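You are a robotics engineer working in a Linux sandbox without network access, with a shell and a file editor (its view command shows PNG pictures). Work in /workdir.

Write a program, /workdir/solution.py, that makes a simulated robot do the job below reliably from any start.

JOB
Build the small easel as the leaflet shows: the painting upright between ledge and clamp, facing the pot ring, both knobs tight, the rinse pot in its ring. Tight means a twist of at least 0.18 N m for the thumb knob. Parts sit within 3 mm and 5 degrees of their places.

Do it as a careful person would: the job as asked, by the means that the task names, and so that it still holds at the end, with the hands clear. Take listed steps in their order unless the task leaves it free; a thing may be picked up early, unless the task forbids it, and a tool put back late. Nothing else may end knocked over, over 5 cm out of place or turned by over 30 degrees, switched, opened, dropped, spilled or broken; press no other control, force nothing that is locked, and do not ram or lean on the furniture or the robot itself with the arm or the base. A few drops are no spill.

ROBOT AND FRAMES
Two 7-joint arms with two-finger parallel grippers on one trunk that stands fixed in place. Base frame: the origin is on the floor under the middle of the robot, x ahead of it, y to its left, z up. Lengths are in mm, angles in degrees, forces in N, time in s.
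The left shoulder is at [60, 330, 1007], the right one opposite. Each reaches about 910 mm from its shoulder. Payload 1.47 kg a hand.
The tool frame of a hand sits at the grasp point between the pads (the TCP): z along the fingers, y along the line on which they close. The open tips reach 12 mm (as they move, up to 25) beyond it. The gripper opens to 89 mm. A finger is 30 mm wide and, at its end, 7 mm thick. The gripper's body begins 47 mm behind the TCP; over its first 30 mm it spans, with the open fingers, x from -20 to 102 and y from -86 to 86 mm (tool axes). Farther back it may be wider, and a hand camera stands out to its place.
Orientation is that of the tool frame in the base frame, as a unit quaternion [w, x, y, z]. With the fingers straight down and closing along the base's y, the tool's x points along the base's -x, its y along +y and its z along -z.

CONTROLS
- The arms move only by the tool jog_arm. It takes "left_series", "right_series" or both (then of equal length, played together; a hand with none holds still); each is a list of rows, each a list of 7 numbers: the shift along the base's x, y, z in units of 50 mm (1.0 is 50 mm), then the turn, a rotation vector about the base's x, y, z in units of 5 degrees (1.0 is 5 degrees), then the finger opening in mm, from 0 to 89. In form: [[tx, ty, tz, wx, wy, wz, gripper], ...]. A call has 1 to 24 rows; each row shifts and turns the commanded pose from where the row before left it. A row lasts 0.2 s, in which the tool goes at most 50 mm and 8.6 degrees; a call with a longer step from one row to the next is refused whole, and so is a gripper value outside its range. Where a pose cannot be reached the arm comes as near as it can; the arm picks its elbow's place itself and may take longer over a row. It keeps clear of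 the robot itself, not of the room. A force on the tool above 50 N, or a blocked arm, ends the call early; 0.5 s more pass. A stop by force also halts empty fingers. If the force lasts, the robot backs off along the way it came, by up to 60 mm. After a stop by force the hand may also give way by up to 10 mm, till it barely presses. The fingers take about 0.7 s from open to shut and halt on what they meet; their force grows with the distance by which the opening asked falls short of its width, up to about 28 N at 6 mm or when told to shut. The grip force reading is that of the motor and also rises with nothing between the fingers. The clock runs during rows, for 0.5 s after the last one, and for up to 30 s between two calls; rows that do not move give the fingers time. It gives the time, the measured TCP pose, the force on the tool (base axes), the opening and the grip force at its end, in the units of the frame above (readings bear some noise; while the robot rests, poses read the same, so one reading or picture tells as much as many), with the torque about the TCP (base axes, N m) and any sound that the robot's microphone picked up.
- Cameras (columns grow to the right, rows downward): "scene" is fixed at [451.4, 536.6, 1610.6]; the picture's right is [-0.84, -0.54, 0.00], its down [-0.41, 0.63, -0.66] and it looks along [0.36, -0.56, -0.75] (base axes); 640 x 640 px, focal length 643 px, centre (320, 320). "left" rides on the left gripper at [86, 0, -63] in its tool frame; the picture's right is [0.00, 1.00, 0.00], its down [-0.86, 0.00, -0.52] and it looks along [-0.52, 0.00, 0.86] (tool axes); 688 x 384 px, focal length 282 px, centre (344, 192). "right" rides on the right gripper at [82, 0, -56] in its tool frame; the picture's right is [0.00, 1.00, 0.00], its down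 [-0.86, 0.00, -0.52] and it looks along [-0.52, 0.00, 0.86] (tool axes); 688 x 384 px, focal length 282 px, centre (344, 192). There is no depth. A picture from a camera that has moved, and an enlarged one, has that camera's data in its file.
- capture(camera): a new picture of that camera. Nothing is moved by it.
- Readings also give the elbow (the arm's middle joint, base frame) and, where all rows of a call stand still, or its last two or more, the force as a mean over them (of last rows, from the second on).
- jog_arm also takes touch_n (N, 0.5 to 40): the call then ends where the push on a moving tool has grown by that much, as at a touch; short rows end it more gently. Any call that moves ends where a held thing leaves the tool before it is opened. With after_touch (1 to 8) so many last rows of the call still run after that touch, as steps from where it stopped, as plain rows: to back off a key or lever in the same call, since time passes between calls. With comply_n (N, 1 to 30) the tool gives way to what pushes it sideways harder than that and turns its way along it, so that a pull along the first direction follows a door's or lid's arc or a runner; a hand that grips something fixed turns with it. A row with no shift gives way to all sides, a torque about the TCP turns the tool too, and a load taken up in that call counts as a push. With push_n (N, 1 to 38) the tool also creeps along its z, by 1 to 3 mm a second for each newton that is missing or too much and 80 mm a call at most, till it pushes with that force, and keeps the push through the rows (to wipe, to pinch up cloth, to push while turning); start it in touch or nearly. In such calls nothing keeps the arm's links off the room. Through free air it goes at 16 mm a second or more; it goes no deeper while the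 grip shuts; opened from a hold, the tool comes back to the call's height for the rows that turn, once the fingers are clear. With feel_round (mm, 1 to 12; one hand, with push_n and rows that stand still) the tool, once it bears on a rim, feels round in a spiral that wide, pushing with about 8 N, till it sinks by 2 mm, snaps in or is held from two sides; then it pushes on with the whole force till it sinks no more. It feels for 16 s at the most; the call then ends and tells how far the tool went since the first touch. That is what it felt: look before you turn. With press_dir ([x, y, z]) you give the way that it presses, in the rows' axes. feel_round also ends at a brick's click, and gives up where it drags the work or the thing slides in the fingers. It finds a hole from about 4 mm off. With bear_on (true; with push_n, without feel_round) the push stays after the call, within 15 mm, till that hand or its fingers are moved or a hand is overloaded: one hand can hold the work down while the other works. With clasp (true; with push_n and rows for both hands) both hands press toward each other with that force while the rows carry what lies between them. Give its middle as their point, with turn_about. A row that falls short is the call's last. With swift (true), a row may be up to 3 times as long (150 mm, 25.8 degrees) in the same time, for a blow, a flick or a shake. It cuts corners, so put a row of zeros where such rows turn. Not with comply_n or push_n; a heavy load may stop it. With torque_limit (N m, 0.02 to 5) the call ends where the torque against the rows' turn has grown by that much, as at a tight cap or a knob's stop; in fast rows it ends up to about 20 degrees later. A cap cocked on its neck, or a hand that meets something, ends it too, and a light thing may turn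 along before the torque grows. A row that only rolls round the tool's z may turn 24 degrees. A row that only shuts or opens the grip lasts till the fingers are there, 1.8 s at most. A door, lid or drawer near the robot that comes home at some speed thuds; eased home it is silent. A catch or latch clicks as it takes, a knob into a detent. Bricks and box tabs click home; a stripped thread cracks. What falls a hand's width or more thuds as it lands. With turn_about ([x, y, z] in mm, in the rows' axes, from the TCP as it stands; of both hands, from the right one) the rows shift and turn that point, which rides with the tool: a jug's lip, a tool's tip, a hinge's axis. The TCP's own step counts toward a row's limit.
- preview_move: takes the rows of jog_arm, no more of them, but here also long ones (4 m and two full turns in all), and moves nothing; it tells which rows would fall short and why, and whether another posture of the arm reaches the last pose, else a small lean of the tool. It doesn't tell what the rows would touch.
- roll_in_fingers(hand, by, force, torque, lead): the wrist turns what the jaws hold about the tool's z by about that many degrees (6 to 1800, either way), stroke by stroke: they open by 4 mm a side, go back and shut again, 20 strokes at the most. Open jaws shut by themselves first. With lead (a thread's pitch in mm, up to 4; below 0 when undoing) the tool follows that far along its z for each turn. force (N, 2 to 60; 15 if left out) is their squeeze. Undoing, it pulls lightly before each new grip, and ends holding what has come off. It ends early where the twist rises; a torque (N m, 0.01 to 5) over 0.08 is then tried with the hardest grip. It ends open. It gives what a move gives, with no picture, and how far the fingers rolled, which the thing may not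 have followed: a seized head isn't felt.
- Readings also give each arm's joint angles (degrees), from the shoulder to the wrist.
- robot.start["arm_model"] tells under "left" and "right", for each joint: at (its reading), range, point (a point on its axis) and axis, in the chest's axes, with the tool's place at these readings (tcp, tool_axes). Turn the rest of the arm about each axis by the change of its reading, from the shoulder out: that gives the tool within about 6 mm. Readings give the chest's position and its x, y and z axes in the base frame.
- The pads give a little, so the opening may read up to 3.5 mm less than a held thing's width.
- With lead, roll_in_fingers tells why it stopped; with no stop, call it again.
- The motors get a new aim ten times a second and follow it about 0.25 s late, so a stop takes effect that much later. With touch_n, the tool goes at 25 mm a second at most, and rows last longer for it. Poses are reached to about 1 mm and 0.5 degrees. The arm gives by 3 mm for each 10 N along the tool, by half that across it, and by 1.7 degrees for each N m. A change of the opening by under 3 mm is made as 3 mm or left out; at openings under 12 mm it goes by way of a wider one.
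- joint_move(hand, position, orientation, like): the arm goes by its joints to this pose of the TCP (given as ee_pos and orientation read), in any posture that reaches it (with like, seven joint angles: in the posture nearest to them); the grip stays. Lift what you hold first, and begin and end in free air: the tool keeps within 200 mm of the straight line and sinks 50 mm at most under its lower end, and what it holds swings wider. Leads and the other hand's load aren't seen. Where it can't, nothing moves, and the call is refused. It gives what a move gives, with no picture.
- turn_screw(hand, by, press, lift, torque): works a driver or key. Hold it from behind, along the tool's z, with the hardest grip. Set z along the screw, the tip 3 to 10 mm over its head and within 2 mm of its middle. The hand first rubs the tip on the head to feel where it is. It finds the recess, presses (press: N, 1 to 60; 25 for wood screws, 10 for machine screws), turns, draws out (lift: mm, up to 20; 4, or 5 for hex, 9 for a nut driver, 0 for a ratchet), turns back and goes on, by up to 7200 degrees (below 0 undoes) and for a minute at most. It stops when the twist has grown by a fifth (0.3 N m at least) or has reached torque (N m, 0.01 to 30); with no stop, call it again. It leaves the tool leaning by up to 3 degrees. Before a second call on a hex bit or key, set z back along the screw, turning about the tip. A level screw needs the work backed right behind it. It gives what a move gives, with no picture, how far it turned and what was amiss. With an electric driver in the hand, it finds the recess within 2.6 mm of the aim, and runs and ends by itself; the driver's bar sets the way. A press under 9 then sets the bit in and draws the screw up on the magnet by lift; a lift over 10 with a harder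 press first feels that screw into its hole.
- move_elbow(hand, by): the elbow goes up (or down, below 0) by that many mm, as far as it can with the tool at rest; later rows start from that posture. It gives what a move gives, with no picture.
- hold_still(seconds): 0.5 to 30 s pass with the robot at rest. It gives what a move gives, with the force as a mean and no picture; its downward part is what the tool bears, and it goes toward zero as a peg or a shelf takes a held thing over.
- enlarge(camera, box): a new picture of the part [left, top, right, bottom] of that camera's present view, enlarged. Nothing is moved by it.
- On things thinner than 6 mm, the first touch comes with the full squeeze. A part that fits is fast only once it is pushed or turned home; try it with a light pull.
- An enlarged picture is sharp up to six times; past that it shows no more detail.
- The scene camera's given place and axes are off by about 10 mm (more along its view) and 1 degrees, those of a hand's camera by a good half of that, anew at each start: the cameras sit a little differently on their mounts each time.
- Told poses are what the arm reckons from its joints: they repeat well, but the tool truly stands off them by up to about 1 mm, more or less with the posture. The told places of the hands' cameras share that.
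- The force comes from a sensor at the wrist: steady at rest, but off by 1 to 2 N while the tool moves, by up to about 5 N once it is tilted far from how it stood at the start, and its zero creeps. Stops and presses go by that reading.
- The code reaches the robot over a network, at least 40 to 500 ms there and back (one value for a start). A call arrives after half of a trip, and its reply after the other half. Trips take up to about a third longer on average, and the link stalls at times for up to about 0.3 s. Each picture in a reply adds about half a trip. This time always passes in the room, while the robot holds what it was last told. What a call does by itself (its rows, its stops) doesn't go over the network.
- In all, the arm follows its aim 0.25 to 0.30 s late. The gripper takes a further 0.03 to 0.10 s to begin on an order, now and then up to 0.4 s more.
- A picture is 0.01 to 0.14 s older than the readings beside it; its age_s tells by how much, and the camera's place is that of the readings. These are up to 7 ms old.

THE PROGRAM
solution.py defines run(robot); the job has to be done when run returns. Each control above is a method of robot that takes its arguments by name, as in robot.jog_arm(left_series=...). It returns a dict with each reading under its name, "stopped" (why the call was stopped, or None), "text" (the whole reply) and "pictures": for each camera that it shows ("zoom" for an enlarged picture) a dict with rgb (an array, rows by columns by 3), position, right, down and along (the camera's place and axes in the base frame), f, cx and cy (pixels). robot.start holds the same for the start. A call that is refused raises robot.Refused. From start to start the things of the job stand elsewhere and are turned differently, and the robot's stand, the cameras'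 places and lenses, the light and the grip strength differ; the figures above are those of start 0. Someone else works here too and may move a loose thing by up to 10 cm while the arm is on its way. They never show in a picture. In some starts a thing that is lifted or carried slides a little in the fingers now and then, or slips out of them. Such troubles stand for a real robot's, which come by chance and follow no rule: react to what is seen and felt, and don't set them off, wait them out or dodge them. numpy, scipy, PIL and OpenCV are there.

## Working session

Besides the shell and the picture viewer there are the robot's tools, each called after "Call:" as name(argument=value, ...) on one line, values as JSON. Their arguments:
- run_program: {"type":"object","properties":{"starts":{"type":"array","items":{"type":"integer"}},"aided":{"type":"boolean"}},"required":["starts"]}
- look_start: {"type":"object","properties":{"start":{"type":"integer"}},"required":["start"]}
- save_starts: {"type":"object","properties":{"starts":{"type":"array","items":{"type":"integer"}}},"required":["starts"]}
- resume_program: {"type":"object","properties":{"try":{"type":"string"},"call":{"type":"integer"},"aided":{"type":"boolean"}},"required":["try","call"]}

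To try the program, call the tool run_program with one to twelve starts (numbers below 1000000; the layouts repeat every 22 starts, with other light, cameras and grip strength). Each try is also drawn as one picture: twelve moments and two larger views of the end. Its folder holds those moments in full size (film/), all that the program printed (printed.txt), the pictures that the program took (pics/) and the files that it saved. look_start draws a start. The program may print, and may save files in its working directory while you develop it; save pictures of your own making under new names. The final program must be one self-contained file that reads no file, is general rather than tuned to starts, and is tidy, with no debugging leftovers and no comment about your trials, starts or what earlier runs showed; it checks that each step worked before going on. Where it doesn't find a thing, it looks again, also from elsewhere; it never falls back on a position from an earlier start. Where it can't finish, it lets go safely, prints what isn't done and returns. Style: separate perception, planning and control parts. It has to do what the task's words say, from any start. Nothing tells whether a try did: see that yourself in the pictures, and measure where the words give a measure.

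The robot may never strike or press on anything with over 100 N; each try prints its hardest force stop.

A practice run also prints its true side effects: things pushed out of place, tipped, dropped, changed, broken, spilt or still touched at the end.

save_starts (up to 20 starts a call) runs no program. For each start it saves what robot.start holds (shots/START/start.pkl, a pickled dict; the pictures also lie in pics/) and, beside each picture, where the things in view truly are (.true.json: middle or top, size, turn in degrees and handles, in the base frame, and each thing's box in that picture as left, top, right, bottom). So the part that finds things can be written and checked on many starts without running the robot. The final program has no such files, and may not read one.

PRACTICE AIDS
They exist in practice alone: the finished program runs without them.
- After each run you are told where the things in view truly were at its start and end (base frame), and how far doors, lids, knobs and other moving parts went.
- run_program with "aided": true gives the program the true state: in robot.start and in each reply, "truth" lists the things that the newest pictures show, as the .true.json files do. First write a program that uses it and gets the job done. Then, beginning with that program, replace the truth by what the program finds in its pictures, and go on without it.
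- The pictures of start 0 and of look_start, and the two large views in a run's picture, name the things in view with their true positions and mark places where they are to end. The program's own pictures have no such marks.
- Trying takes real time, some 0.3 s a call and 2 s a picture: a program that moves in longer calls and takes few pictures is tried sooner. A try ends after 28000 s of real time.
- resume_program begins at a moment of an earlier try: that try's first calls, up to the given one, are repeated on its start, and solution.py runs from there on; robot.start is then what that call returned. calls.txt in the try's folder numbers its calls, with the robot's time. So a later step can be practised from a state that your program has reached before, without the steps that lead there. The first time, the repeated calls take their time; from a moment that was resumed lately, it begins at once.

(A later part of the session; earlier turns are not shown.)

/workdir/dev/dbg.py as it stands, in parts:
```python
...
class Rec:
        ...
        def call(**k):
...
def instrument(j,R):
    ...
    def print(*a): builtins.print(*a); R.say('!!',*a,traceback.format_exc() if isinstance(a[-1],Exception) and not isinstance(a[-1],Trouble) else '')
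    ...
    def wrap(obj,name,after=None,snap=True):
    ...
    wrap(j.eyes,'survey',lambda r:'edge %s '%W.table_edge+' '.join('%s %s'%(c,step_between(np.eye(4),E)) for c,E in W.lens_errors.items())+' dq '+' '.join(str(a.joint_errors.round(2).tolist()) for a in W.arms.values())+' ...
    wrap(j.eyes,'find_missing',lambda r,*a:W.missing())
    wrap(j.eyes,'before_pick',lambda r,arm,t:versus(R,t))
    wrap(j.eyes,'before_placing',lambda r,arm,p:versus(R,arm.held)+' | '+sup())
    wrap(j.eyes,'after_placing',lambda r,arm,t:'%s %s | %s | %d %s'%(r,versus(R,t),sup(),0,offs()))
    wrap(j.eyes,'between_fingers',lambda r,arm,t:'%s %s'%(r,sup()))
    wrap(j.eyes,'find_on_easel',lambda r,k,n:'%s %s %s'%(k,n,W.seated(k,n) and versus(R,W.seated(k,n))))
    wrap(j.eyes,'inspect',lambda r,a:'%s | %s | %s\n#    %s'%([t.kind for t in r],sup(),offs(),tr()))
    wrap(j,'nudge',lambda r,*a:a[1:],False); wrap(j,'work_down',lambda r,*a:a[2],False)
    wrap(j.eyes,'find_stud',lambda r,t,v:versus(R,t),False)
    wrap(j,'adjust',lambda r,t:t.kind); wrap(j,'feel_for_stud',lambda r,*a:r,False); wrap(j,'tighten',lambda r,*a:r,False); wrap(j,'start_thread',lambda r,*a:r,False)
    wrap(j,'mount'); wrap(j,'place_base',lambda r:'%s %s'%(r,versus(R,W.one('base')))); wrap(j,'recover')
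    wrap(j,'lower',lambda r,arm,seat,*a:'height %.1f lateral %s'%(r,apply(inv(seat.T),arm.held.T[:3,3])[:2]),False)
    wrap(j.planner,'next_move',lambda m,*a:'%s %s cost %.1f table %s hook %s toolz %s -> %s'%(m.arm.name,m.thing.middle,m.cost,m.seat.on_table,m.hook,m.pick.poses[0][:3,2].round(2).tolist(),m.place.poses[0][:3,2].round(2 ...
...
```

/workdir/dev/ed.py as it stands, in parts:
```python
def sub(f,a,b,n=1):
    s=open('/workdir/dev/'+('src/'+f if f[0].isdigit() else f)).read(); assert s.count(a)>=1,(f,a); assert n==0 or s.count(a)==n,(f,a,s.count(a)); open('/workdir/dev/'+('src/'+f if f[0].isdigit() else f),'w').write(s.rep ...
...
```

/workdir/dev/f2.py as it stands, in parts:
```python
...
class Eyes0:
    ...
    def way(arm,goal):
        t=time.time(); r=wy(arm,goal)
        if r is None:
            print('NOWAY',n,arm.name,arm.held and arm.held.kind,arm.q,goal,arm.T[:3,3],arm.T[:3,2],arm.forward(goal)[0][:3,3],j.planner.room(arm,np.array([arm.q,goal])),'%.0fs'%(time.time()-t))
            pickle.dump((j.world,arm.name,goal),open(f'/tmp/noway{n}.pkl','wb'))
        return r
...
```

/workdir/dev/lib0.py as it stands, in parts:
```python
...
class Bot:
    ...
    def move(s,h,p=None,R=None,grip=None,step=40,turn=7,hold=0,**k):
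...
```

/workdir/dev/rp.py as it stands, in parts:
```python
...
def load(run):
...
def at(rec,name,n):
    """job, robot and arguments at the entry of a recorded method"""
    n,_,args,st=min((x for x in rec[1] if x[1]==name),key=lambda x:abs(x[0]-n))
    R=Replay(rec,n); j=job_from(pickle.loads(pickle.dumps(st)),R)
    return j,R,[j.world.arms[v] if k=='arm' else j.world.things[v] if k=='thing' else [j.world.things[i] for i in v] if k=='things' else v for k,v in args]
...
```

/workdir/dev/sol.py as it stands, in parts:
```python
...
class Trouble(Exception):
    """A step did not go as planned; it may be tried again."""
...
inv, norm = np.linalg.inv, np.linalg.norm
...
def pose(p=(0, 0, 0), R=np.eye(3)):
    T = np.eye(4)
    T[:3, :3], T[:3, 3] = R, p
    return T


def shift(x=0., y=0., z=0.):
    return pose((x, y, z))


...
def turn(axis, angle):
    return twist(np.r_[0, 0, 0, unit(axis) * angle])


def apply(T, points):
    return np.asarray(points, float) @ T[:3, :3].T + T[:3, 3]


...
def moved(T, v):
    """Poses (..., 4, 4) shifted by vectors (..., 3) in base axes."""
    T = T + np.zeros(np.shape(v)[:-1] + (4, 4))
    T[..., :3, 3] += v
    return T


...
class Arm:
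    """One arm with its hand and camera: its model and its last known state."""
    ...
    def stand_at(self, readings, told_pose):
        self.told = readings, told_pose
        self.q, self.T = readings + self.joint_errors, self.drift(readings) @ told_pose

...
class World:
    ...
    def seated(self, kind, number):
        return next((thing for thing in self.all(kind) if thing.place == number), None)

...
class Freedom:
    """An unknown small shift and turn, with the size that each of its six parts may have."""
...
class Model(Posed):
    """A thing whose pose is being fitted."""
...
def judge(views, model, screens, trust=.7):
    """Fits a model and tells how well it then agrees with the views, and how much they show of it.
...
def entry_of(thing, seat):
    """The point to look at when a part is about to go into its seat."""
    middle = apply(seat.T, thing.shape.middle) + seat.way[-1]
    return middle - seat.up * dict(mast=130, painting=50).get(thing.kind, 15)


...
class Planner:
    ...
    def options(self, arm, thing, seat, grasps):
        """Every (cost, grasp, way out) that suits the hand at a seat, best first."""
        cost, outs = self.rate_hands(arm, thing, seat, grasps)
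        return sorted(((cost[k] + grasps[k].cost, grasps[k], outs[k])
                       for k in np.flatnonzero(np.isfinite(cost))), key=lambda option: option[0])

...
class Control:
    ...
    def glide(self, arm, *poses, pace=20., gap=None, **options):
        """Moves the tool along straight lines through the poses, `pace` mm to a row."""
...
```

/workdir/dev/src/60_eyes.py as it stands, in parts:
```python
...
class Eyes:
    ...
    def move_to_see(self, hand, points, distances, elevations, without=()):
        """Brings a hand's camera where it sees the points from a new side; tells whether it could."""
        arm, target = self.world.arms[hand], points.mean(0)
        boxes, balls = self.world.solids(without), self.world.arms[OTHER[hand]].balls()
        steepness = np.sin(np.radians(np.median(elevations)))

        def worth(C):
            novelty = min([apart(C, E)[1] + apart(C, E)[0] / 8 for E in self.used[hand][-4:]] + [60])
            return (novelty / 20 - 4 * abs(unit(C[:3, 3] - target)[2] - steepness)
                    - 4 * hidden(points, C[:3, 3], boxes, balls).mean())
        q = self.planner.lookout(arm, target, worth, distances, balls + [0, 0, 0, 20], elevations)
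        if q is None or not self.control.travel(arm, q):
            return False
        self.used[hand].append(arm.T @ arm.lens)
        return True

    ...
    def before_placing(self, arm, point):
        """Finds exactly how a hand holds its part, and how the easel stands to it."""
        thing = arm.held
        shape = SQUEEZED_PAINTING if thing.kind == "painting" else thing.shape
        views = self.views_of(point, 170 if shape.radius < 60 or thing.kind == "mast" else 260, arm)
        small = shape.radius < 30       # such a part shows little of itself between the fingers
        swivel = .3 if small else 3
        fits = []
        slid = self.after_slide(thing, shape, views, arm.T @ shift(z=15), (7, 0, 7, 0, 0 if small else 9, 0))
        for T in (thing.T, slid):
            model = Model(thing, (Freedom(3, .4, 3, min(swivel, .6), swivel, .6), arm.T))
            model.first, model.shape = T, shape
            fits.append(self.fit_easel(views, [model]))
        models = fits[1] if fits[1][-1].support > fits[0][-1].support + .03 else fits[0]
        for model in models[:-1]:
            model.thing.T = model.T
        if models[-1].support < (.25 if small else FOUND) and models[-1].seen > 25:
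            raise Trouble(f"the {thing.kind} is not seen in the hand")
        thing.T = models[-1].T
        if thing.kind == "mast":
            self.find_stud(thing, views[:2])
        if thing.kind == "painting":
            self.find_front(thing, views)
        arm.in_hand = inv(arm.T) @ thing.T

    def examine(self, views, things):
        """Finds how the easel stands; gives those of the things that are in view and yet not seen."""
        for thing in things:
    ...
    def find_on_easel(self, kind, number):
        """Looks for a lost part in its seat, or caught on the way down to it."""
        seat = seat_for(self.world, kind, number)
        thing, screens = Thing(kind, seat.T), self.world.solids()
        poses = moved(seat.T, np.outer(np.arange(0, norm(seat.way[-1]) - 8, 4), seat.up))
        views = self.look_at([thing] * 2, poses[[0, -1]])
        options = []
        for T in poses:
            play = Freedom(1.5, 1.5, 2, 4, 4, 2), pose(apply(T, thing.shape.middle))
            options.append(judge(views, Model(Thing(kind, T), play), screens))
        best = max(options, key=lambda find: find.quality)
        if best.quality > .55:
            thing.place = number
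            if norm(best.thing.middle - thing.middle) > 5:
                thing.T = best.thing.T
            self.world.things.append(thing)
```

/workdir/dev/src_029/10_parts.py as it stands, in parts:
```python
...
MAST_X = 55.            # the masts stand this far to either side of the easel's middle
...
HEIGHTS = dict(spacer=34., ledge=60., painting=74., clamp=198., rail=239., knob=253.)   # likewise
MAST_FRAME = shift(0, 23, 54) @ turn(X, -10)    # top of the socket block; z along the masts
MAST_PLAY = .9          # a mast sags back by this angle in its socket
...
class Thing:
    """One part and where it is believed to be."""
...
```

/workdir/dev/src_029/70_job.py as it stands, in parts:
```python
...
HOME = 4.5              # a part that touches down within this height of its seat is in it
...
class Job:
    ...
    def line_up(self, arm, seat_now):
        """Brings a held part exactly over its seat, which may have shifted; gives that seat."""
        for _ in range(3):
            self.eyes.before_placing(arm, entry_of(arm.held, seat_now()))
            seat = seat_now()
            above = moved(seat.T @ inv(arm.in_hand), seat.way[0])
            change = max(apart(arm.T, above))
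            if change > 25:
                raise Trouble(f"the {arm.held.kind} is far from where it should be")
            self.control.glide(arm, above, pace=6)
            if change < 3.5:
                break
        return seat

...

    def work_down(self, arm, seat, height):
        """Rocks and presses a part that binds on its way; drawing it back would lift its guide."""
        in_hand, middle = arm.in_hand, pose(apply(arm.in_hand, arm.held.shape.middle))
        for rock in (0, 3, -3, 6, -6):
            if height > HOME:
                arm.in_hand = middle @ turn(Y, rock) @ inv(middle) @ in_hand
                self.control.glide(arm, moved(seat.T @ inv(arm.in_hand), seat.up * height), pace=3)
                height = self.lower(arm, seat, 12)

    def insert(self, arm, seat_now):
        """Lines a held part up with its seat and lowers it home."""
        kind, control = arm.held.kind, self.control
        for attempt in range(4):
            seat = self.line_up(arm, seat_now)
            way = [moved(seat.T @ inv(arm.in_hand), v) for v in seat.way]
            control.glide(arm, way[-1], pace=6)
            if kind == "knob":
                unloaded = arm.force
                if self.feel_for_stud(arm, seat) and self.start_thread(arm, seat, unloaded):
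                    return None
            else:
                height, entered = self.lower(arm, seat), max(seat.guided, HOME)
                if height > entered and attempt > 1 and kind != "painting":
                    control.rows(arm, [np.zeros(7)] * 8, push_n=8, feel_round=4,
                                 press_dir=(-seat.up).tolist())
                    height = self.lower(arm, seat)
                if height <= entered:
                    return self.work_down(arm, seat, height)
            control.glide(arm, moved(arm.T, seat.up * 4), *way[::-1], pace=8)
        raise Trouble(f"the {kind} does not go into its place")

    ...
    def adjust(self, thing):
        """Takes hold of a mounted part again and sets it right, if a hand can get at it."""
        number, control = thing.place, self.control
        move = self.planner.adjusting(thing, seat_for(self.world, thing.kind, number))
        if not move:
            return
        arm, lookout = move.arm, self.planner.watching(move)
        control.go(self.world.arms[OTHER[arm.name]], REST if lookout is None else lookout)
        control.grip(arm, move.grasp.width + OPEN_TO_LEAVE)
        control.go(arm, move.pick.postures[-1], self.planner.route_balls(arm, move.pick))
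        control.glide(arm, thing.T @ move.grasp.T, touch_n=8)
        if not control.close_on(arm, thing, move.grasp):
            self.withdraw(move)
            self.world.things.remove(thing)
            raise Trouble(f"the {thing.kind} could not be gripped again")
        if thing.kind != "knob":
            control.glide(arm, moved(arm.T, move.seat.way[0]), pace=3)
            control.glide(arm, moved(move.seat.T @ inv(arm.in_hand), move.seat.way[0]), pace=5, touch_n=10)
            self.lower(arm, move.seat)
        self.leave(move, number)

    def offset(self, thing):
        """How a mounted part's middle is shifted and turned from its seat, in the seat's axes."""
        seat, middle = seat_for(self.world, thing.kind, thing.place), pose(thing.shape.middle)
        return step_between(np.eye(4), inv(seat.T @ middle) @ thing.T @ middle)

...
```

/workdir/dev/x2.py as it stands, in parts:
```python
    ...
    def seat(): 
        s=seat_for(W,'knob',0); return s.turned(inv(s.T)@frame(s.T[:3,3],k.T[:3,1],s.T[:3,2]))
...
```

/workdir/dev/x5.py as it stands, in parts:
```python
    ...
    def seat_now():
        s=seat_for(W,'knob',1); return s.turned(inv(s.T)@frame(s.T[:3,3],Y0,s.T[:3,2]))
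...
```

View /tmp/a.png

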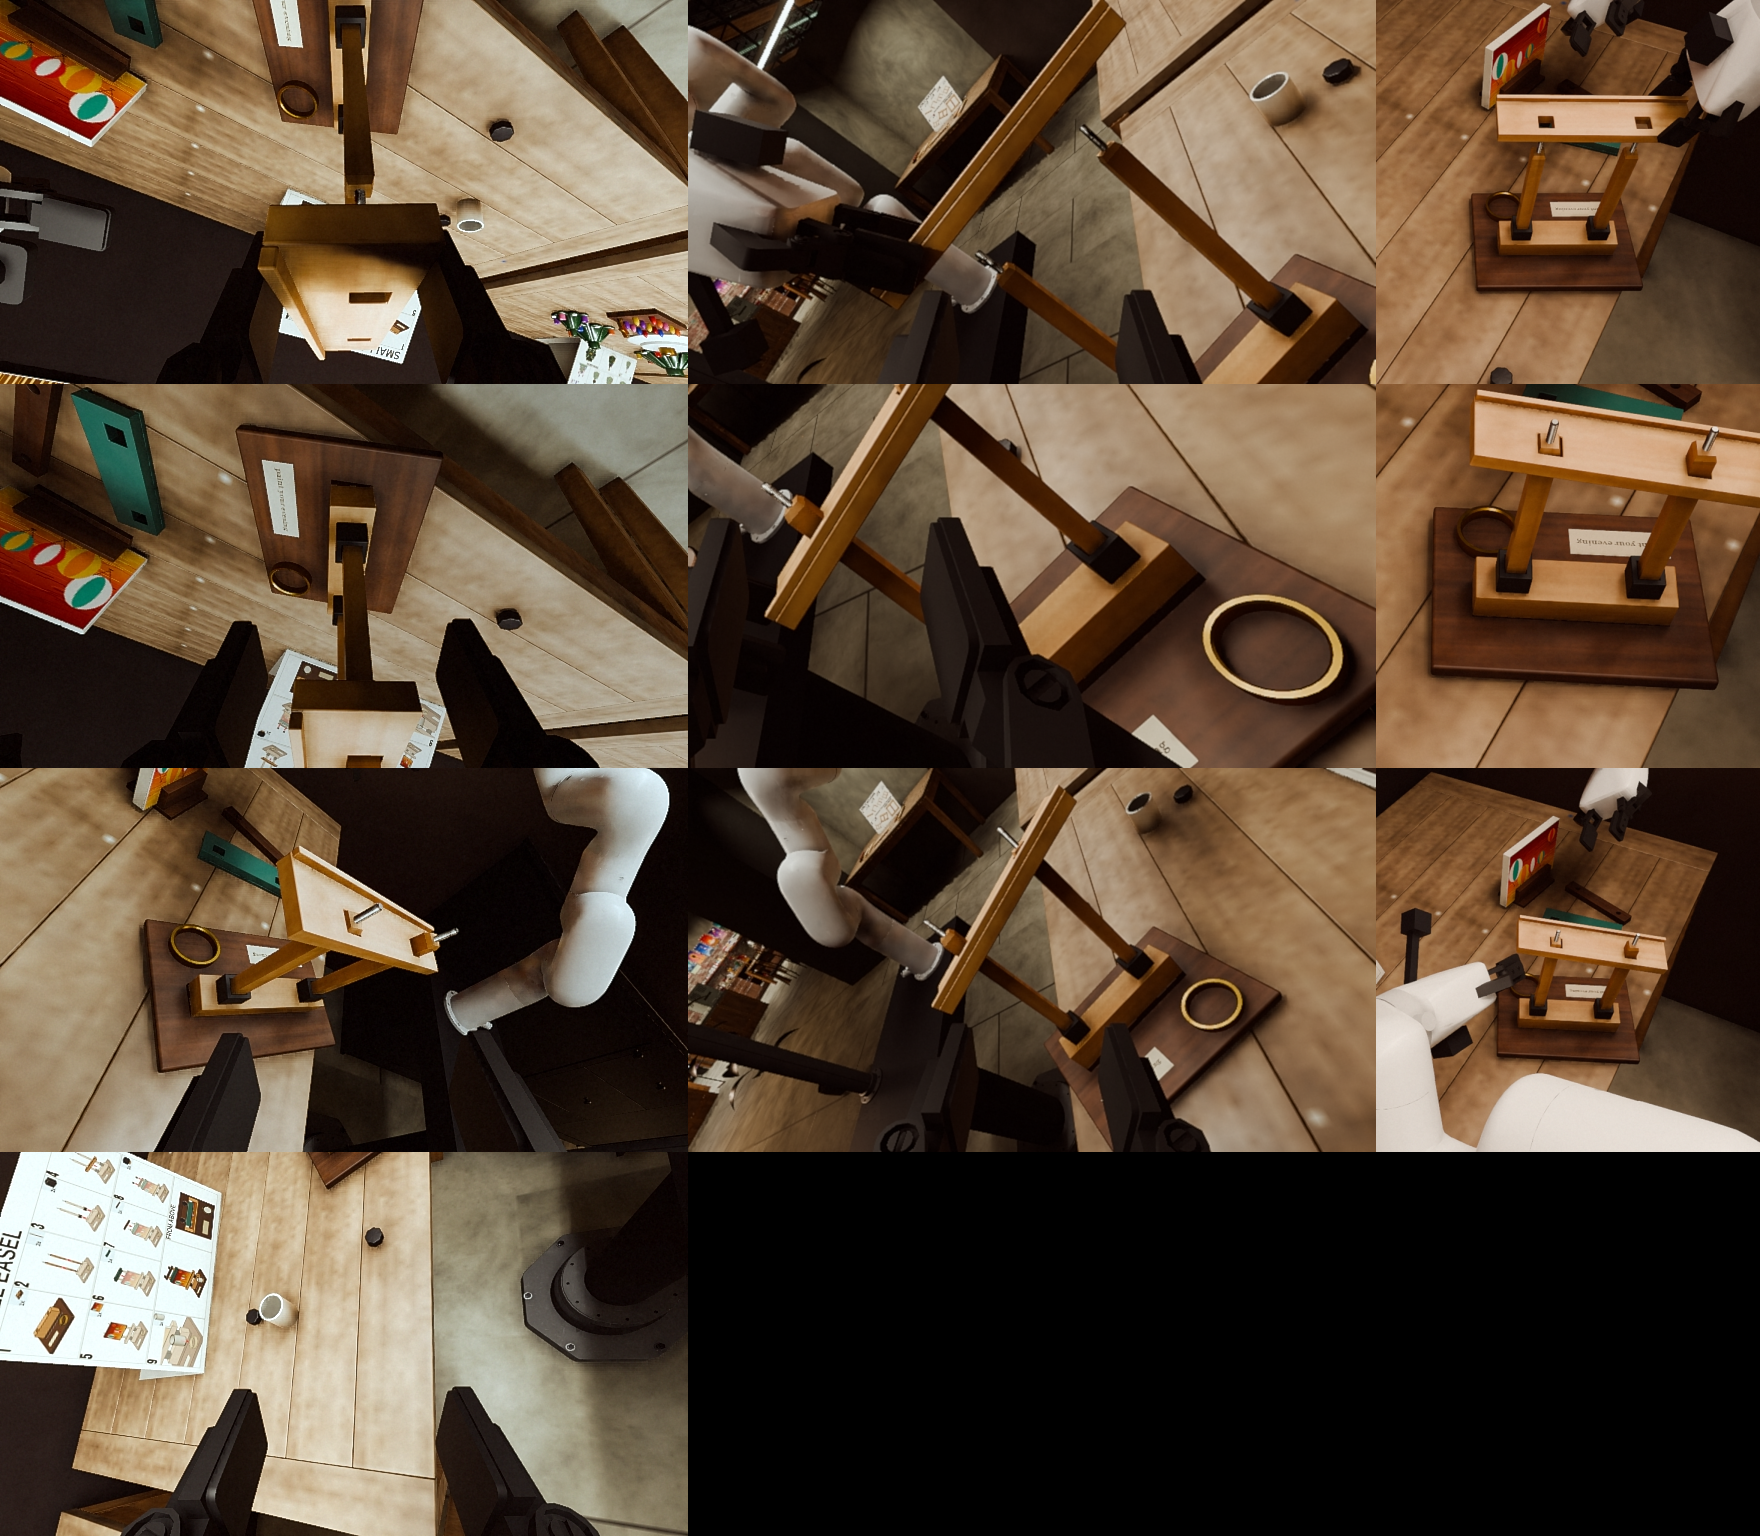

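```bash
cd /workdir/runs; for d in 02[1-9]_start*; do [ -f $d/log.txt ] && awk -v d=$d '/^== mount/{k=$3} /^# lower/{h=h" "$4} /^# work_down/{ if ($3>4.5 || split(h,a," ")>1) print d,k,h; h=""} /^== mount/{h=""}' $d/log.txt; done; echo; for d in 02[1-9]_start*; do [ -f $d/log.txt ] && grep -H "^!! Trouble" $d/log.txt | cut -c1-120; done | sed 's/.log.txt:!! Trouble//' | uniq -c
```

```text
023_start27 mast  0.3 0.6
023_start28 mast  1.9 -0.2
025_start57 spacer  2.5 1.2
025_start60 mast  27.3 -0.0
029_start67 spacer  0.9 4.1
029_start67 ledge  160.1 93.8 94.0 91.8 97.3 85.9
029_start68 mast  6.9 -0.5

      8 021_start20: the pot could not be gripped 
      2 021_start21: no free way for the left arm 
      8 021_start21: the pot could not be gripped 
      1 021_start23: the knob slipped out of the left hand 
      6 021_start23: no knob is to be seen 
      3 021_start25: no free way for the right arm 
      1 021_start25: the pot is not where it was 
      1 022_start26: no free way for the left arm 
      2 022_start37: the knob is not seen in the hand 
      1 023_start22: the base slipped out of the left hand 
      7 023_start22: the base is not where it was 
      1 023_start27: the base lies elsewhere 
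      1 023_start27: the base slipped out of the right hand 
      1 023_start27: the base lies elsewhere 
      1 023_start27: the mast slipped out of the left hand 
      1 023_start27: the mast is far from where it should be 
      8 023_start27: the mast cannot be reached 
      1 023_start28: the base slipped out of the right hand 
      1 023_start28: the base lies elsewhere 
      1 023_start28: the mast is far from where it should be 
      2 023_start28: no room to put the mast down 
      1 023_start28: the mast is far from where it should be 
      1 023_start28: no room to put the mast down 
      1 023_start28: the spacer slipped out of the left hand 
      8 023_start28: no spacer is to be seen 
      1 023_start33: the base slipped out of the left hand 
      1 023_start33: the mast slipped out of the left hand 
      1 023_start33: the ledge slipped out of the left hand 
      7 023_start33: the ledge cannot be reached 
      2 024_start46: the pot slipped out of the right hand 
      1 024_start52: the ledge could not be gripped 
      1 024_start52: the ledge lies elsewhere 
      1 024_start55: the base slipped out of the left hand 
      1 024_start58: the pot lies elsewhere 
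      1 025_start50: the spacer is not where it was 
      1 025_start50: the knob is not seen in its place 
      7 025_start50: no knob is to be seen 
      1 025_start51: the mast is not where it was 
      1 025_start54: the rail lies elsewhere 
      1 025_start57: the base slipped out of the right hand 
      1 025_start57: no free way for the left arm 
      1 025_start61: the knob could not be gripped 
      1 025_start62: the mast lies elsewhere 
      1 029_start67: the spacer does not go into its place 
      1 029_start67: the ledge is not seen in its place 
      6 029_start67: no ledge is to be seen 
      1 029_start68: the mast slipped out of the left hand 
      1 029_start73: the clamp slipped out of the right hand 
      1 029_start73: the pot lies elsewhere 
```

```bash
cd /workdir/dev; export OMP_NUM_THREADS=1 OPENBLAS_NUM_THREADS=1; cat > /tmp/e.py <<'E'
from ed import *
f='10_parts.py'
sub(f,'''MAST_FRAME = shift(''','''BRIDGES = ("ledge", "clamp")                    # these slide down both masts at once
MAST_FRAME = shift(''')
f='60_eyes.py'
sub(f,'''        """Finds exactly how a hand holds its part, and how the easel stands to it."""''','''        """Finds exactly how a hand holds its part, and how the easel stands; tells whether it is seen."""''')
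sub(f,'''            raise Trouble(f"the {thing.kind} is not seen in the hand")
''','''            return False
''')
sub(f,'''        arm.in_hand = inv(arm.T) @ thing.T

''','''        arm.in_hand = inv(arm.T) @ thing.T
        return True

''')
sub(f,'''        for T in poses:
            play = Freedom(1.5, 1.5, 2, 4, 4, 2), pose(apply(T, thing.shape.middle))
            options.append(judge(views, Model(Thing(kind, T), play), screens))
''','''        for T, tip in itertools.product(poses, (0, -4, 4, -8, 8) if kind in BRIDGES else (0,)):
            play = Freedom(1.5, 1.5, 2, 4, 4, 2), pose(apply(T, thing.shape.middle))
            options.append(judge(views, Model(Thing(kind, T @ turn(Y, tip)), play), screens))
''')
f='70_job.py'
sub(f,'''            self.eyes.before_placing(arm, entry_of(arm.held, seat_now()))
''','''            if not self.eyes.before_placing(arm, entry_of(arm.held, seat_now())):
                raise Trouble(f"the {arm.held.kind} is not seen in the hand")
''')
sub(f,'''    def work_down(self, arm, seat, height):''','''    def level(self, arm, seat):
        """Sets a held part square to the masts at the height of its higher end; gives that height."""
        holes = np.outer((-MAST_X, MAST_X), X)
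        height = ((apply(arm.held.T, holes) - apply(seat.T, holes)) @ seat.up).max() + 1
        self.control.glide(arm, moved(seat.T @ inv(arm.in_hand), seat.up * height), pace=3, touch_n=12)
        return height

    def work_down(self, arm, seat, height):''')
sub(f,'''                if height > entered and attempt > 1 and kind != "painting":
''','''                if height > HOME and kind in BRIDGES:   # with one end caught it tips in the fingers
                    self.eyes.before_placing(arm, arm.held.middle)
                    height = self.level(arm, seat)
                if height > entered and attempt > 1 and kind != "painting":
''')
sub(f,'''        if thing.kind != "knob":
            control.glide(arm, moved(arm.T, move.seat.way[0]), pace=3)
''','''        if thing.kind in BRIDGES:
            self.level(arm, move.seat)
        if thing.kind != "knob":
            control.glide(arm, moved(arm.T, move.seat.way[0]), pace=3)
''')
sub('dbg.py',"wrap(j,'nudge',","wrap(j,'level',lambda r,*a:r,False); wrap(j,'nudge',")
E
PYTHONPATH=. python3 /tmp/e.py && ./build.sh dbg.py; cat > t51.py <<'E'
from rp import *
run='029_start67'; rec=load(run); L,dq=pickle.load(open(f'/tmp/cal_{run}.pkl','rb'))
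j,R,a=at(rec,'find_on_easel',252); W=j.world
W.lens_errors=L
for h,x in W.arms.items(): x.lens_error=L[h]; x.joint_errors=dq[h]; x.stand_at(*x.told)
def travel(arm,goal):
    while rec[0][R.n+1][0]=='joint_move': j.control.call('joint_move')
    return True
j.control.travel=travel
t=time.time(); j.eyes.find_on_easel(*a); x=W.seated('ledge',0); print(time.time()-t,x and j.offset(x))
E
python3 t51.py; python3 f2.py 3 7
```

```text
2745 ../solution.py
5.1614508628845215 [ -2.8  -0.8 154.1   1.   -8.7  -0.3]
The easel is built.
3 [ 605. -104.] 25 bas>:r2 mas:l2 mas:r2 spa:l2 spa:r2 led:l5 pai^14:r4 cla:r1 rai:r2 kno:l2 J7=-52 kno:l1 J7=-62 [relay pot 4s] pot>:l1[590.  60.] pot:r4 n:l1.2 n:l1.1 n:r0.9 n:r0.9 calls 225 sim 391 real 27
The easel is built.
7 [605. -86.] 20 bas>:r1 mas:r2 mas:l4 spa:l2 spa:l2 led:l5 pai^18:r5 cla:r1 rai:r2 kno:l2 J7=-115 kno:l1 J7=-55 [relay pot 4s] pot>:l1[590.  80.] pot:r5 n:l1.6 n:l1.1 n:r0.9 n:r0.9 calls 226 sim 392 real 34
```

```bash
cd /workdir
cp -r dev/src dev/src_030
```

```text
(no output)
```

Call:
run_program(starts=[67,73,75,76,77,78,79,80], aided=false)

```text
start 67: the program ran to its end; ended at 1050 s after 459 calls; force stops 0; side effects: none; picture: runs/030_start67/film.png
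truly, at the start (base frame, mm): easel base middle [655.0, -98.0, 769.0], turned -89.0 degrees; easel mast middle [685.0, 58.0, 748.0], turned -92.0 degrees; spacer block middle [596.0, 206.0, 753.0], turned -72.0 degrees; easel mast middle [748.0, -259.0, 748.0], turned -88.0 degrees; spacer block middle [651.0, 308.0, 753.0], turned -78.0 degrees; canvas ledge middle [756.0, 143.0, 750.0], turned 9.0 degrees; balloon painting middle [818.0, -434.0, 813.0], turned -100.0 degrees; canvas clamp middle [663.0, -362.0, 750.0], turned 9.0 degrees; head rail middle [662.0, -456.0, 747.0], turned -18.0 degrees; rinse pot middle [731.0, 254.0, 765.0], turned -86.0 degrees; thumb knob middle [568.0, 134.0, 749.0], turned -87.0 degrees; thumb knob middle [797.0, 255.0, 749.0], turned -56.0 degrees
truly, at the end (base frame, mm): easel base middle [604.0, -115.0, 769.0], turned 30.0 degrees; easel mast middle [631.0, -52.0, 889.0], turned -60.0 degrees; spacer block middle [544.0, -120.0, 807.0], turned -151.0 degrees; easel mast middle [536.0, -106.0, 889.0], turned 29.0 degrees; spacer block middle [639.0, -65.0, 807.0], turned -60.0 degrees; canvas ledge middle [593.0, -95.0, 832.0], turned 30.0 degrees; balloon painting middle [591.0, -92.0, 901.0], turned 30.0 degrees; canvas clamp middle [580.0, -72.0, 966.0], turned 30.0 degrees; head rail middle [573.0, -60.0, 1002.0], turned 30.0 degrees; rinse pot middle [693.0, -128.0, 781.0], turned 131.0 degrees; thumb knob middle [619.0, -30.0, 1017.0], turned -164.0 degrees; thumb knob middle [524.0, -85.0, 1017.0], turned 105.0 degrees; canvas stand middle [812.0, -433.0, 760.0], turned -100.0 degrees
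The easel is built.

start 73: the program ran to its end; ended at 956 s after 448 calls; force stops 0; side effects: none; picture: runs/030_start73/film.png
truly, at the start (base frame, mm): easel base middle [666.0, -98.0, 769.0], turned -112.0 degrees; easel mast middle [653.0, 76.0, 748.0], turned -91.0 degrees; spacer block middle [528.0, 130.0, 753.0], turned -71.0 degrees; easel mast middle [670.0, -276.0, 748.0], turned -91.0 degrees; spacer block middle [527.0, 215.0, 753.0], turned -112.0 degrees; canvas ledge middle [739.0, 159.0, 750.0], turned 3.0 degrees; balloon painting middle [866.0, -420.0, 813.0], turned -72.0 degrees; canvas clamp middle [588.0, -347.0, 750.0], turned 9.0 degrees; head rail middle [604.0, -471.0, 747.0], turned 6.0 degrees; rinse pot middle [784.0, 289.0, 765.0], turned -77.0 degrees; thumb knob middle [580.0, 145.0, 749.0], turned -106.0 degrees; thumb knob middle [720.0, 324.0, 749.0], turned -63.0 degrees
truly, at the end (base frame, mm): easel base middle [605.0, -85.0, 769.0], turned 20.0 degrees; easel mast middle [540.0, -64.0, 889.0], turned -161.0 degrees; spacer block middle [545.0, -79.0, 807.0], turned -71.0 degrees; easel mast middle [643.0, -27.0, 889.0], turned 20.0 degrees; spacer block middle [648.0, -42.0, 807.0], turned -71.0 degrees; canvas ledge middle [598.0, -63.0, 832.0], turned 20.0 degrees; balloon painting middle [596.0, -60.0, 901.0], turned 20.0 degrees; canvas clamp middle [588.0, -38.0, 966.0], turned 20.0 degrees; head rail middle [583.0, -25.0, 1002.0], turned 20.0 degrees; rinse pot middle [691.0, -114.0, 781.0], turned -80.0 degrees; thumb knob middle [531.0, -41.0, 1017.0], turned 176.0 degrees; thumb knob middle [635.0, -4.0, 1017.0], turned -78.0 degrees; canvas stand middle [858.0, -422.0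, 760.0], turned -72.0 degrees
The easel is built.

start 75: the program ran to its end; ended at 981 s after 424 calls; force stops 0; side effects: none; picture: runs/030_start75/film.png
truly, at the start (base frame, mm): easel base middle [652.0, -95.0, 769.0], turned -72.0 degrees; easel mast middle [686.0, 75.0, 748.0], turned -90.0 degrees; spacer block middle [539.0, 181.0, 753.0], turned -111.0 degrees; easel mast middle [642.0, -272.0, 748.0], turned -91.0 degrees; spacer block middle [547.0, 309.0, 753.0], turned -124.0 degrees; canvas ledge middle [694.0, 142.0, 750.0], turned -8.0 degrees; balloon painting middle [825.0, -412.0, 813.0], turned -126.0 degrees; canvas clamp middle [644.0, -352.0, 750.0], turned -9.0 degrees; head rail middle [642.0, -458.0, 747.0], turned 15.0 degrees; rinse pot middle [741.0, 250.0, 765.0], turned -75.0 degrees; thumb knob middle [666.0, 233.0, 749.0], turned -101.0 degrees; thumb knob middle [665.0, 320.0, 749.0], turned -100.0 degrees; canvas stand middle [825.0, -412.0, 760.0], turned -126.0 degrees
truly, at the end (base frame, mm): easel base middle [603.0, -99.0, 769.0], turned 25.0 degrees; easel mast middle [636.0, -38.0, 889.0], turned -65.0 degrees; spacer block middle [542.0, -99.0, 807.0], turned -155.0 degrees; easel mast middle [536.0, -85.0, 889.0], turned 24.0 degrees; spacer block middle [642.0, -52.0, 807.0], turned -65.0 degrees; canvas ledge middle [594.0, -78.0, 832.0], turned 25.0 degrees; balloon painting middle [591.0, -75.0, 901.0], turned 25.0 degrees; canvas clamp middle [582.0, -55.0, 967.0], turned 25.0 degrees; head rail middle [577.0, -41.0, 1002.0], turned 25.0 degrees; rinse pot middle [690.0, -120.0, 781.0], turned -1.0 degrees; thumb knob middle [525.0, -63.0, 1017.0], turned -109.0 degrees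; thumb knob middle [625.0, -16.0, 1017.0], turned -171.0 degrees; canvas stand middle [820.0, -409.0, 760.0], turned -125.0 degrees
The easel is built.

start 76: the program ran to its end; ended at 1026 s after 499 calls; force stops 0; side effects: none; picture: runs/030_start76/film.png
truly, at the start (base frame, mm): easel base middle [660.0, -86.0, 769.0], turned -92.0 degrees; easel mast middle [669.0, 81.0, 748.0], turned -88.0 degrees; spacer block middle [565.0, 152.0, 753.0], turned -112.0 degrees; easel mast middle [633.0, -255.0, 748.0], turned -96.0 degrees; spacer block middle [594.0, 323.0, 753.0], turned -100.0 degrees; canvas ledge middle [792.0, 147.0, 750.0], turned 5.0 degrees; balloon painting middle [830.0, -393.0, 813.0], turned -61.0 degrees; canvas clamp middle [653.0, -347.0, 750.0], turned -12.0 degrees; head rail middle [613.0, -460.0, 747.0], turned -28.0 degrees; rinse pot middle [758.0, 246.0, 765.0], turned -62.0 degrees; thumb knob middle [642.0, 222.0, 749.0], turned -77.0 degrees; thumb knob middle [726.0, 330.0, 749.0], turned -110.0 degrees
truly, at the end (base frame, mm): easel base middle [605.0, -86.0, 769.0], turned 20.0 degrees; easel mast middle [539.0, -65.0, 889.0], turned 20.0 degrees; spacer block middle [544.0, -80.0, 807.0], turned -70.0 degrees; easel mast middle [642.0, -27.0, 889.0], turned 20.0 degrees; spacer block middle [647.0, -42.0, 807.0], turned -70.0 degrees; canvas ledge middle [597.0, -64.0, 832.0], turned 20.0 degrees; balloon painting middle [596.0, -60.0, 901.0], turned 20.0 degrees; canvas clamp middle [588.0, -39.0, 966.0], turned 20.0 degrees; head rail middle [582.0, -26.0, 1002.0], turned 21.0 degrees; rinse pot middle [690.0, -114.0, 781.0], turned 5.0 degrees; thumb knob middle [633.0,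 -4.0, 1017.0], turned -142.0 degrees; thumb knob middle [530.0, -42.0, 1017.0], turned 152.0 degrees; canvas stand middle [830.0, -393.0, 760.0], turned -61.0 degrees
The easel is built.

start 77: the program ran to its end; ended at 1042 s after 482 calls; force stops 0; side effects: none; picture: runs/030_start77/film.png
truly, at the start (base frame, mm): easel base middle [729.0, -106.0, 769.0], turned -74.0 degrees; easel mast middle [733.0, 67.0, 748.0], turned -93.0 degrees; spacer block middle [527.0, 139.0, 753.0], turned -105.0 degrees; easel mast middle [671.0, -280.0, 748.0], turned -92.0 degrees; spacer block middle [617.0, 229.0, 753.0], turned -72.0 degrees; canvas ledge middle [754.0, 148.0, 750.0], turned -5.0 degrees; balloon painting middle [907.0, -341.0, 813.0], turned -129.0 degrees; canvas clamp middle [587.0, -343.0, 750.0], turned 5.0 degrees; head rail middle [745.0, -476.0, 747.0], turned -27.0 degrees; rinse pot middle [733.0, 286.0, 765.0], turned -104.0 degrees; thumb knob middle [675.0, 220.0, 749.0], turned -83.0 degrees; thumb knob middle [647.0, 304.0, 749.0], turned -119.0 degrees
truly, at the end (base frame, mm): easel base middle [605.0, -87.0, 769.0], turned 25.0 degrees; easel mast middle [537.0, -72.0, 889.0], turned 24.0 degrees; spacer block middle [644.0, -41.0, 807.0], turned -65.0 degrees; easel mast middle [637.0, -26.0, 889.0], turned 25.0 degrees; spacer block middle [544.0, -87.0, 807.0], turned -156.0 degrees; canvas ledge middle [595.0, -66.0, 832.0], turned 25.0 degrees; balloon painting middle [594.0, -62.0, 901.0], turned 25.0 degrees; canvas clamp middle [583.0, -42.0, 966.0], turned 25.0 degrees; head rail middle [578.0, -29.0, 1002.0], turned 25.0 degrees; rinse pot middle [691.0, -109.0, 781.0], turned -35.0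 degrees; thumb knob middle [627.0, -4.0, 1017.0], turned -163.0 degrees; thumb knob middle [527.0, -50.0, 1017.0], turned 148.0 degrees
Trouble: the base lies elsewhere
The easel is built.

start 78: the program ran to its end; ended at 578 s after 438 calls; force stops 0; side effects: none; picture: runs/030_start78/film.png
truly, at the start (base frame, mm): easel base middle [716.0, -80.0, 769.0], turned -92.0 degrees; easel mast middle [703.0, 79.0, 748.0], turned -89.0 degrees; spacer block middle [525.0, 189.0, 753.0], turned -103.0 degrees; easel mast middle [660.0, -271.0, 748.0], turned -92.0 degrees; spacer block middle [572.0, 276.0, 753.0], turned -72.0 degrees; canvas ledge middle [747.0, 145.0, 750.0], turned 3.0 degrees; balloon painting middle [832.0, -435.0, 813.0], turned -63.0 degrees; canvas clamp middle [629.0, -348.0, 750.0], turned 0.0 degrees; head rail middle [618.0, -465.0, 747.0], turned 26.0 degrees; rinse pot middle [773.0, 286.0, 765.0], turned -111.0 degrees; thumb knob middle [601.0, 144.0, 749.0], turned -100.0 degrees; thumb knob middle [642.0, 236.0, 749.0], turned -56.0 degrees
truly, at the end (base frame, mm): easel base middle [604.0, -86.0, 769.0], turned 24.0 degrees; easel mast middle [639.0, -24.0, 889.0], turned -66.0 degrees; spacer block middle [644.0, -39.0, 807.0], turned -66.0 degrees; easel mast middle [539.0, -70.0, 889.0], turned 24.0 degrees; spacer block middle [544.0, -84.0, 807.0], turned -156.0 degrees; canvas ledge middle [596.0, -64.0, 832.0], turned 24.0 degrees; balloon painting middle [774.0, 22.0, 805.0], turned 90.0 degrees; canvas clamp middle [629.0, -348.0, 750.0], turned 0.0 degrees; head rail middle [618.0, -465.0, 747.0], turned 26.0 degrees; rinse pot middle [773.0, 286.0, 765.0], turned -111.0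 degrees; thumb knob middle [601.0, 144.0, 749.0], turned -100.0 degrees; thumb knob middle [642.0, 236.0, 749.0], turned -56.0 degrees; canvas stand middle [834.0, -434.0, 760.0], turned -64.0 degrees
Trouble: the painting could not be gripped
Trouble: the painting does not go into its place
Trouble: the painting does not go into its place
Trouble: the painting does not go into its place
Trouble: the painting does not go into its place
Trouble: the painting does not go into its place
Trouble: the painting does not go into its place
Trouble: the painting does not go into its place
Not done: painting, clamp, rail, knob, knob, pot

start 79: the program ran to its end; ended at 1033 s after 459 calls; force stops 0; side effects: none; picture: runs/030_start79/film.png
truly, at the start (base frame, mm): easel base middle [650.0, -84.0, 769.0], turned -81.0 degrees; easel mast middle [686.0, 75.0, 748.0], turned -90.0 degrees; spacer block middle [590.0, 223.0, 753.0], turned -78.0 degrees; easel mast middle [687.0, -245.0, 748.0], turned -91.0 degrees; spacer block middle [538.0, 240.0, 753.0], turned -107.0 degrees; canvas ledge middle [640.0, 145.0, 750.0], turned -8.0 degrees; balloon painting middle [866.0, -461.0, 813.0], turned -59.0 degrees; canvas clamp middle [648.0, -337.0, 750.0], turned -6.0 degrees; head rail middle [600.0, -464.0, 747.0], turned 1.0 degrees; rinse pot middle [761.0, 246.0, 765.0], turned -128.0 degrees; thumb knob middle [650.0, 233.0, 749.0], turned -91.0 degrees; thumb knob middle [801.0, 150.0, 749.0], turned -104.0 degrees
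truly, at the end (base frame, mm): easel base middle [604.0, -93.0, 769.0], turned 20.0 degrees; easel mast middle [538.0, -72.0, 889.0], turned -161.0 degrees; spacer block middle [544.0, -86.0, 807.0], turned -160.0 degrees; easel mast middle [642.0, -35.0, 889.0], turned 19.0 degrees; spacer block middle [647.0, -50.0, 807.0], turned 19.0 degrees; canvas ledge middle [596.0, -71.0, 832.0], turned 19.0 degrees; balloon painting middle [595.0, -67.0, 901.0], turned 20.0 degrees; canvas clamp middle [587.0, -45.0, 966.0], turned 20.0 degrees; head rail middle [582.0, -33.0, 1002.0], turned 20.0 degrees; rinse pot middle [689.0, -122.0, 781.0], turned -64.0 degrees; thumb knob middle [633.0, -11.0, 1017.0], turned -107.0 degrees; thumb knob middle [530.0, -48.0, 1017.0], turned 140.0 degrees
The easel is built.

start 80: the program ran to its end; ended at 936 s after 433 calls; force stops 0; side effects: none; picture: runs/030_start80/film.png
truly, at the start (base frame, mm): easel base middle [736.0, -107.0, 769.0], turned -94.0 degrees; easel mast middle [720.0, 59.0, 748.0], turned -92.0 degrees; spacer block middle [554.0, 221.0, 753.0], turned -106.0 degrees; easel mast middle [655.0, -273.0, 748.0], turned -90.0 degrees; spacer block middle [593.0, 333.0, 753.0], turned -116.0 degrees; canvas ledge middle [657.0, 127.0, 750.0], turned -1.0 degrees; balloon painting middle [888.0, -336.0, 813.0], turned -103.0 degrees; canvas clamp middle [630.0, -342.0, 750.0], turned 0.0 degrees; head rail middle [645.0, -447.0, 747.0], turned 32.0 degrees; rinse pot middle [758.0, 249.0, 765.0], turned -64.0 degrees; thumb knob middle [648.0, 203.0, 749.0], turned -98.0 degrees; thumb knob middle [649.0, 269.0, 749.0], turned -71.0 degrees
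truly, at the end (base frame, mm): easel base middle [605.0, -99.0, 769.0], turned 25.0 degrees; easel mast middle [538.0, -84.0, 889.0], turned 25.0 degrees; spacer block middle [544.0, -98.0, 807.0], turned -65.0 degrees; easel mast middle [637.0, -38.0, 889.0], turned 25.0 degrees; spacer block middle [644.0, -52.0, 807.0], turned -65.0 degrees; canvas ledge middle [596.0, -78.0, 832.0], turned 25.0 degrees; balloon painting middle [594.0, -74.0, 901.0], turned 25.0 degrees; canvas clamp middle [584.0, -54.0, 966.0], turned 25.0 degrees; head rail middle [578.0, -41.0, 1002.0], turned 25.0 degrees; rinse pot middle [693.0, -120.0, 781.0], turned -9.0 degrees; thumb knob middle [527.0, -61.0, 1017.0], turned -175.0 degrees; thumb knob middle [627.0, -15.0, 1017.0], turned -154.0 degrees
The easel is built.
```

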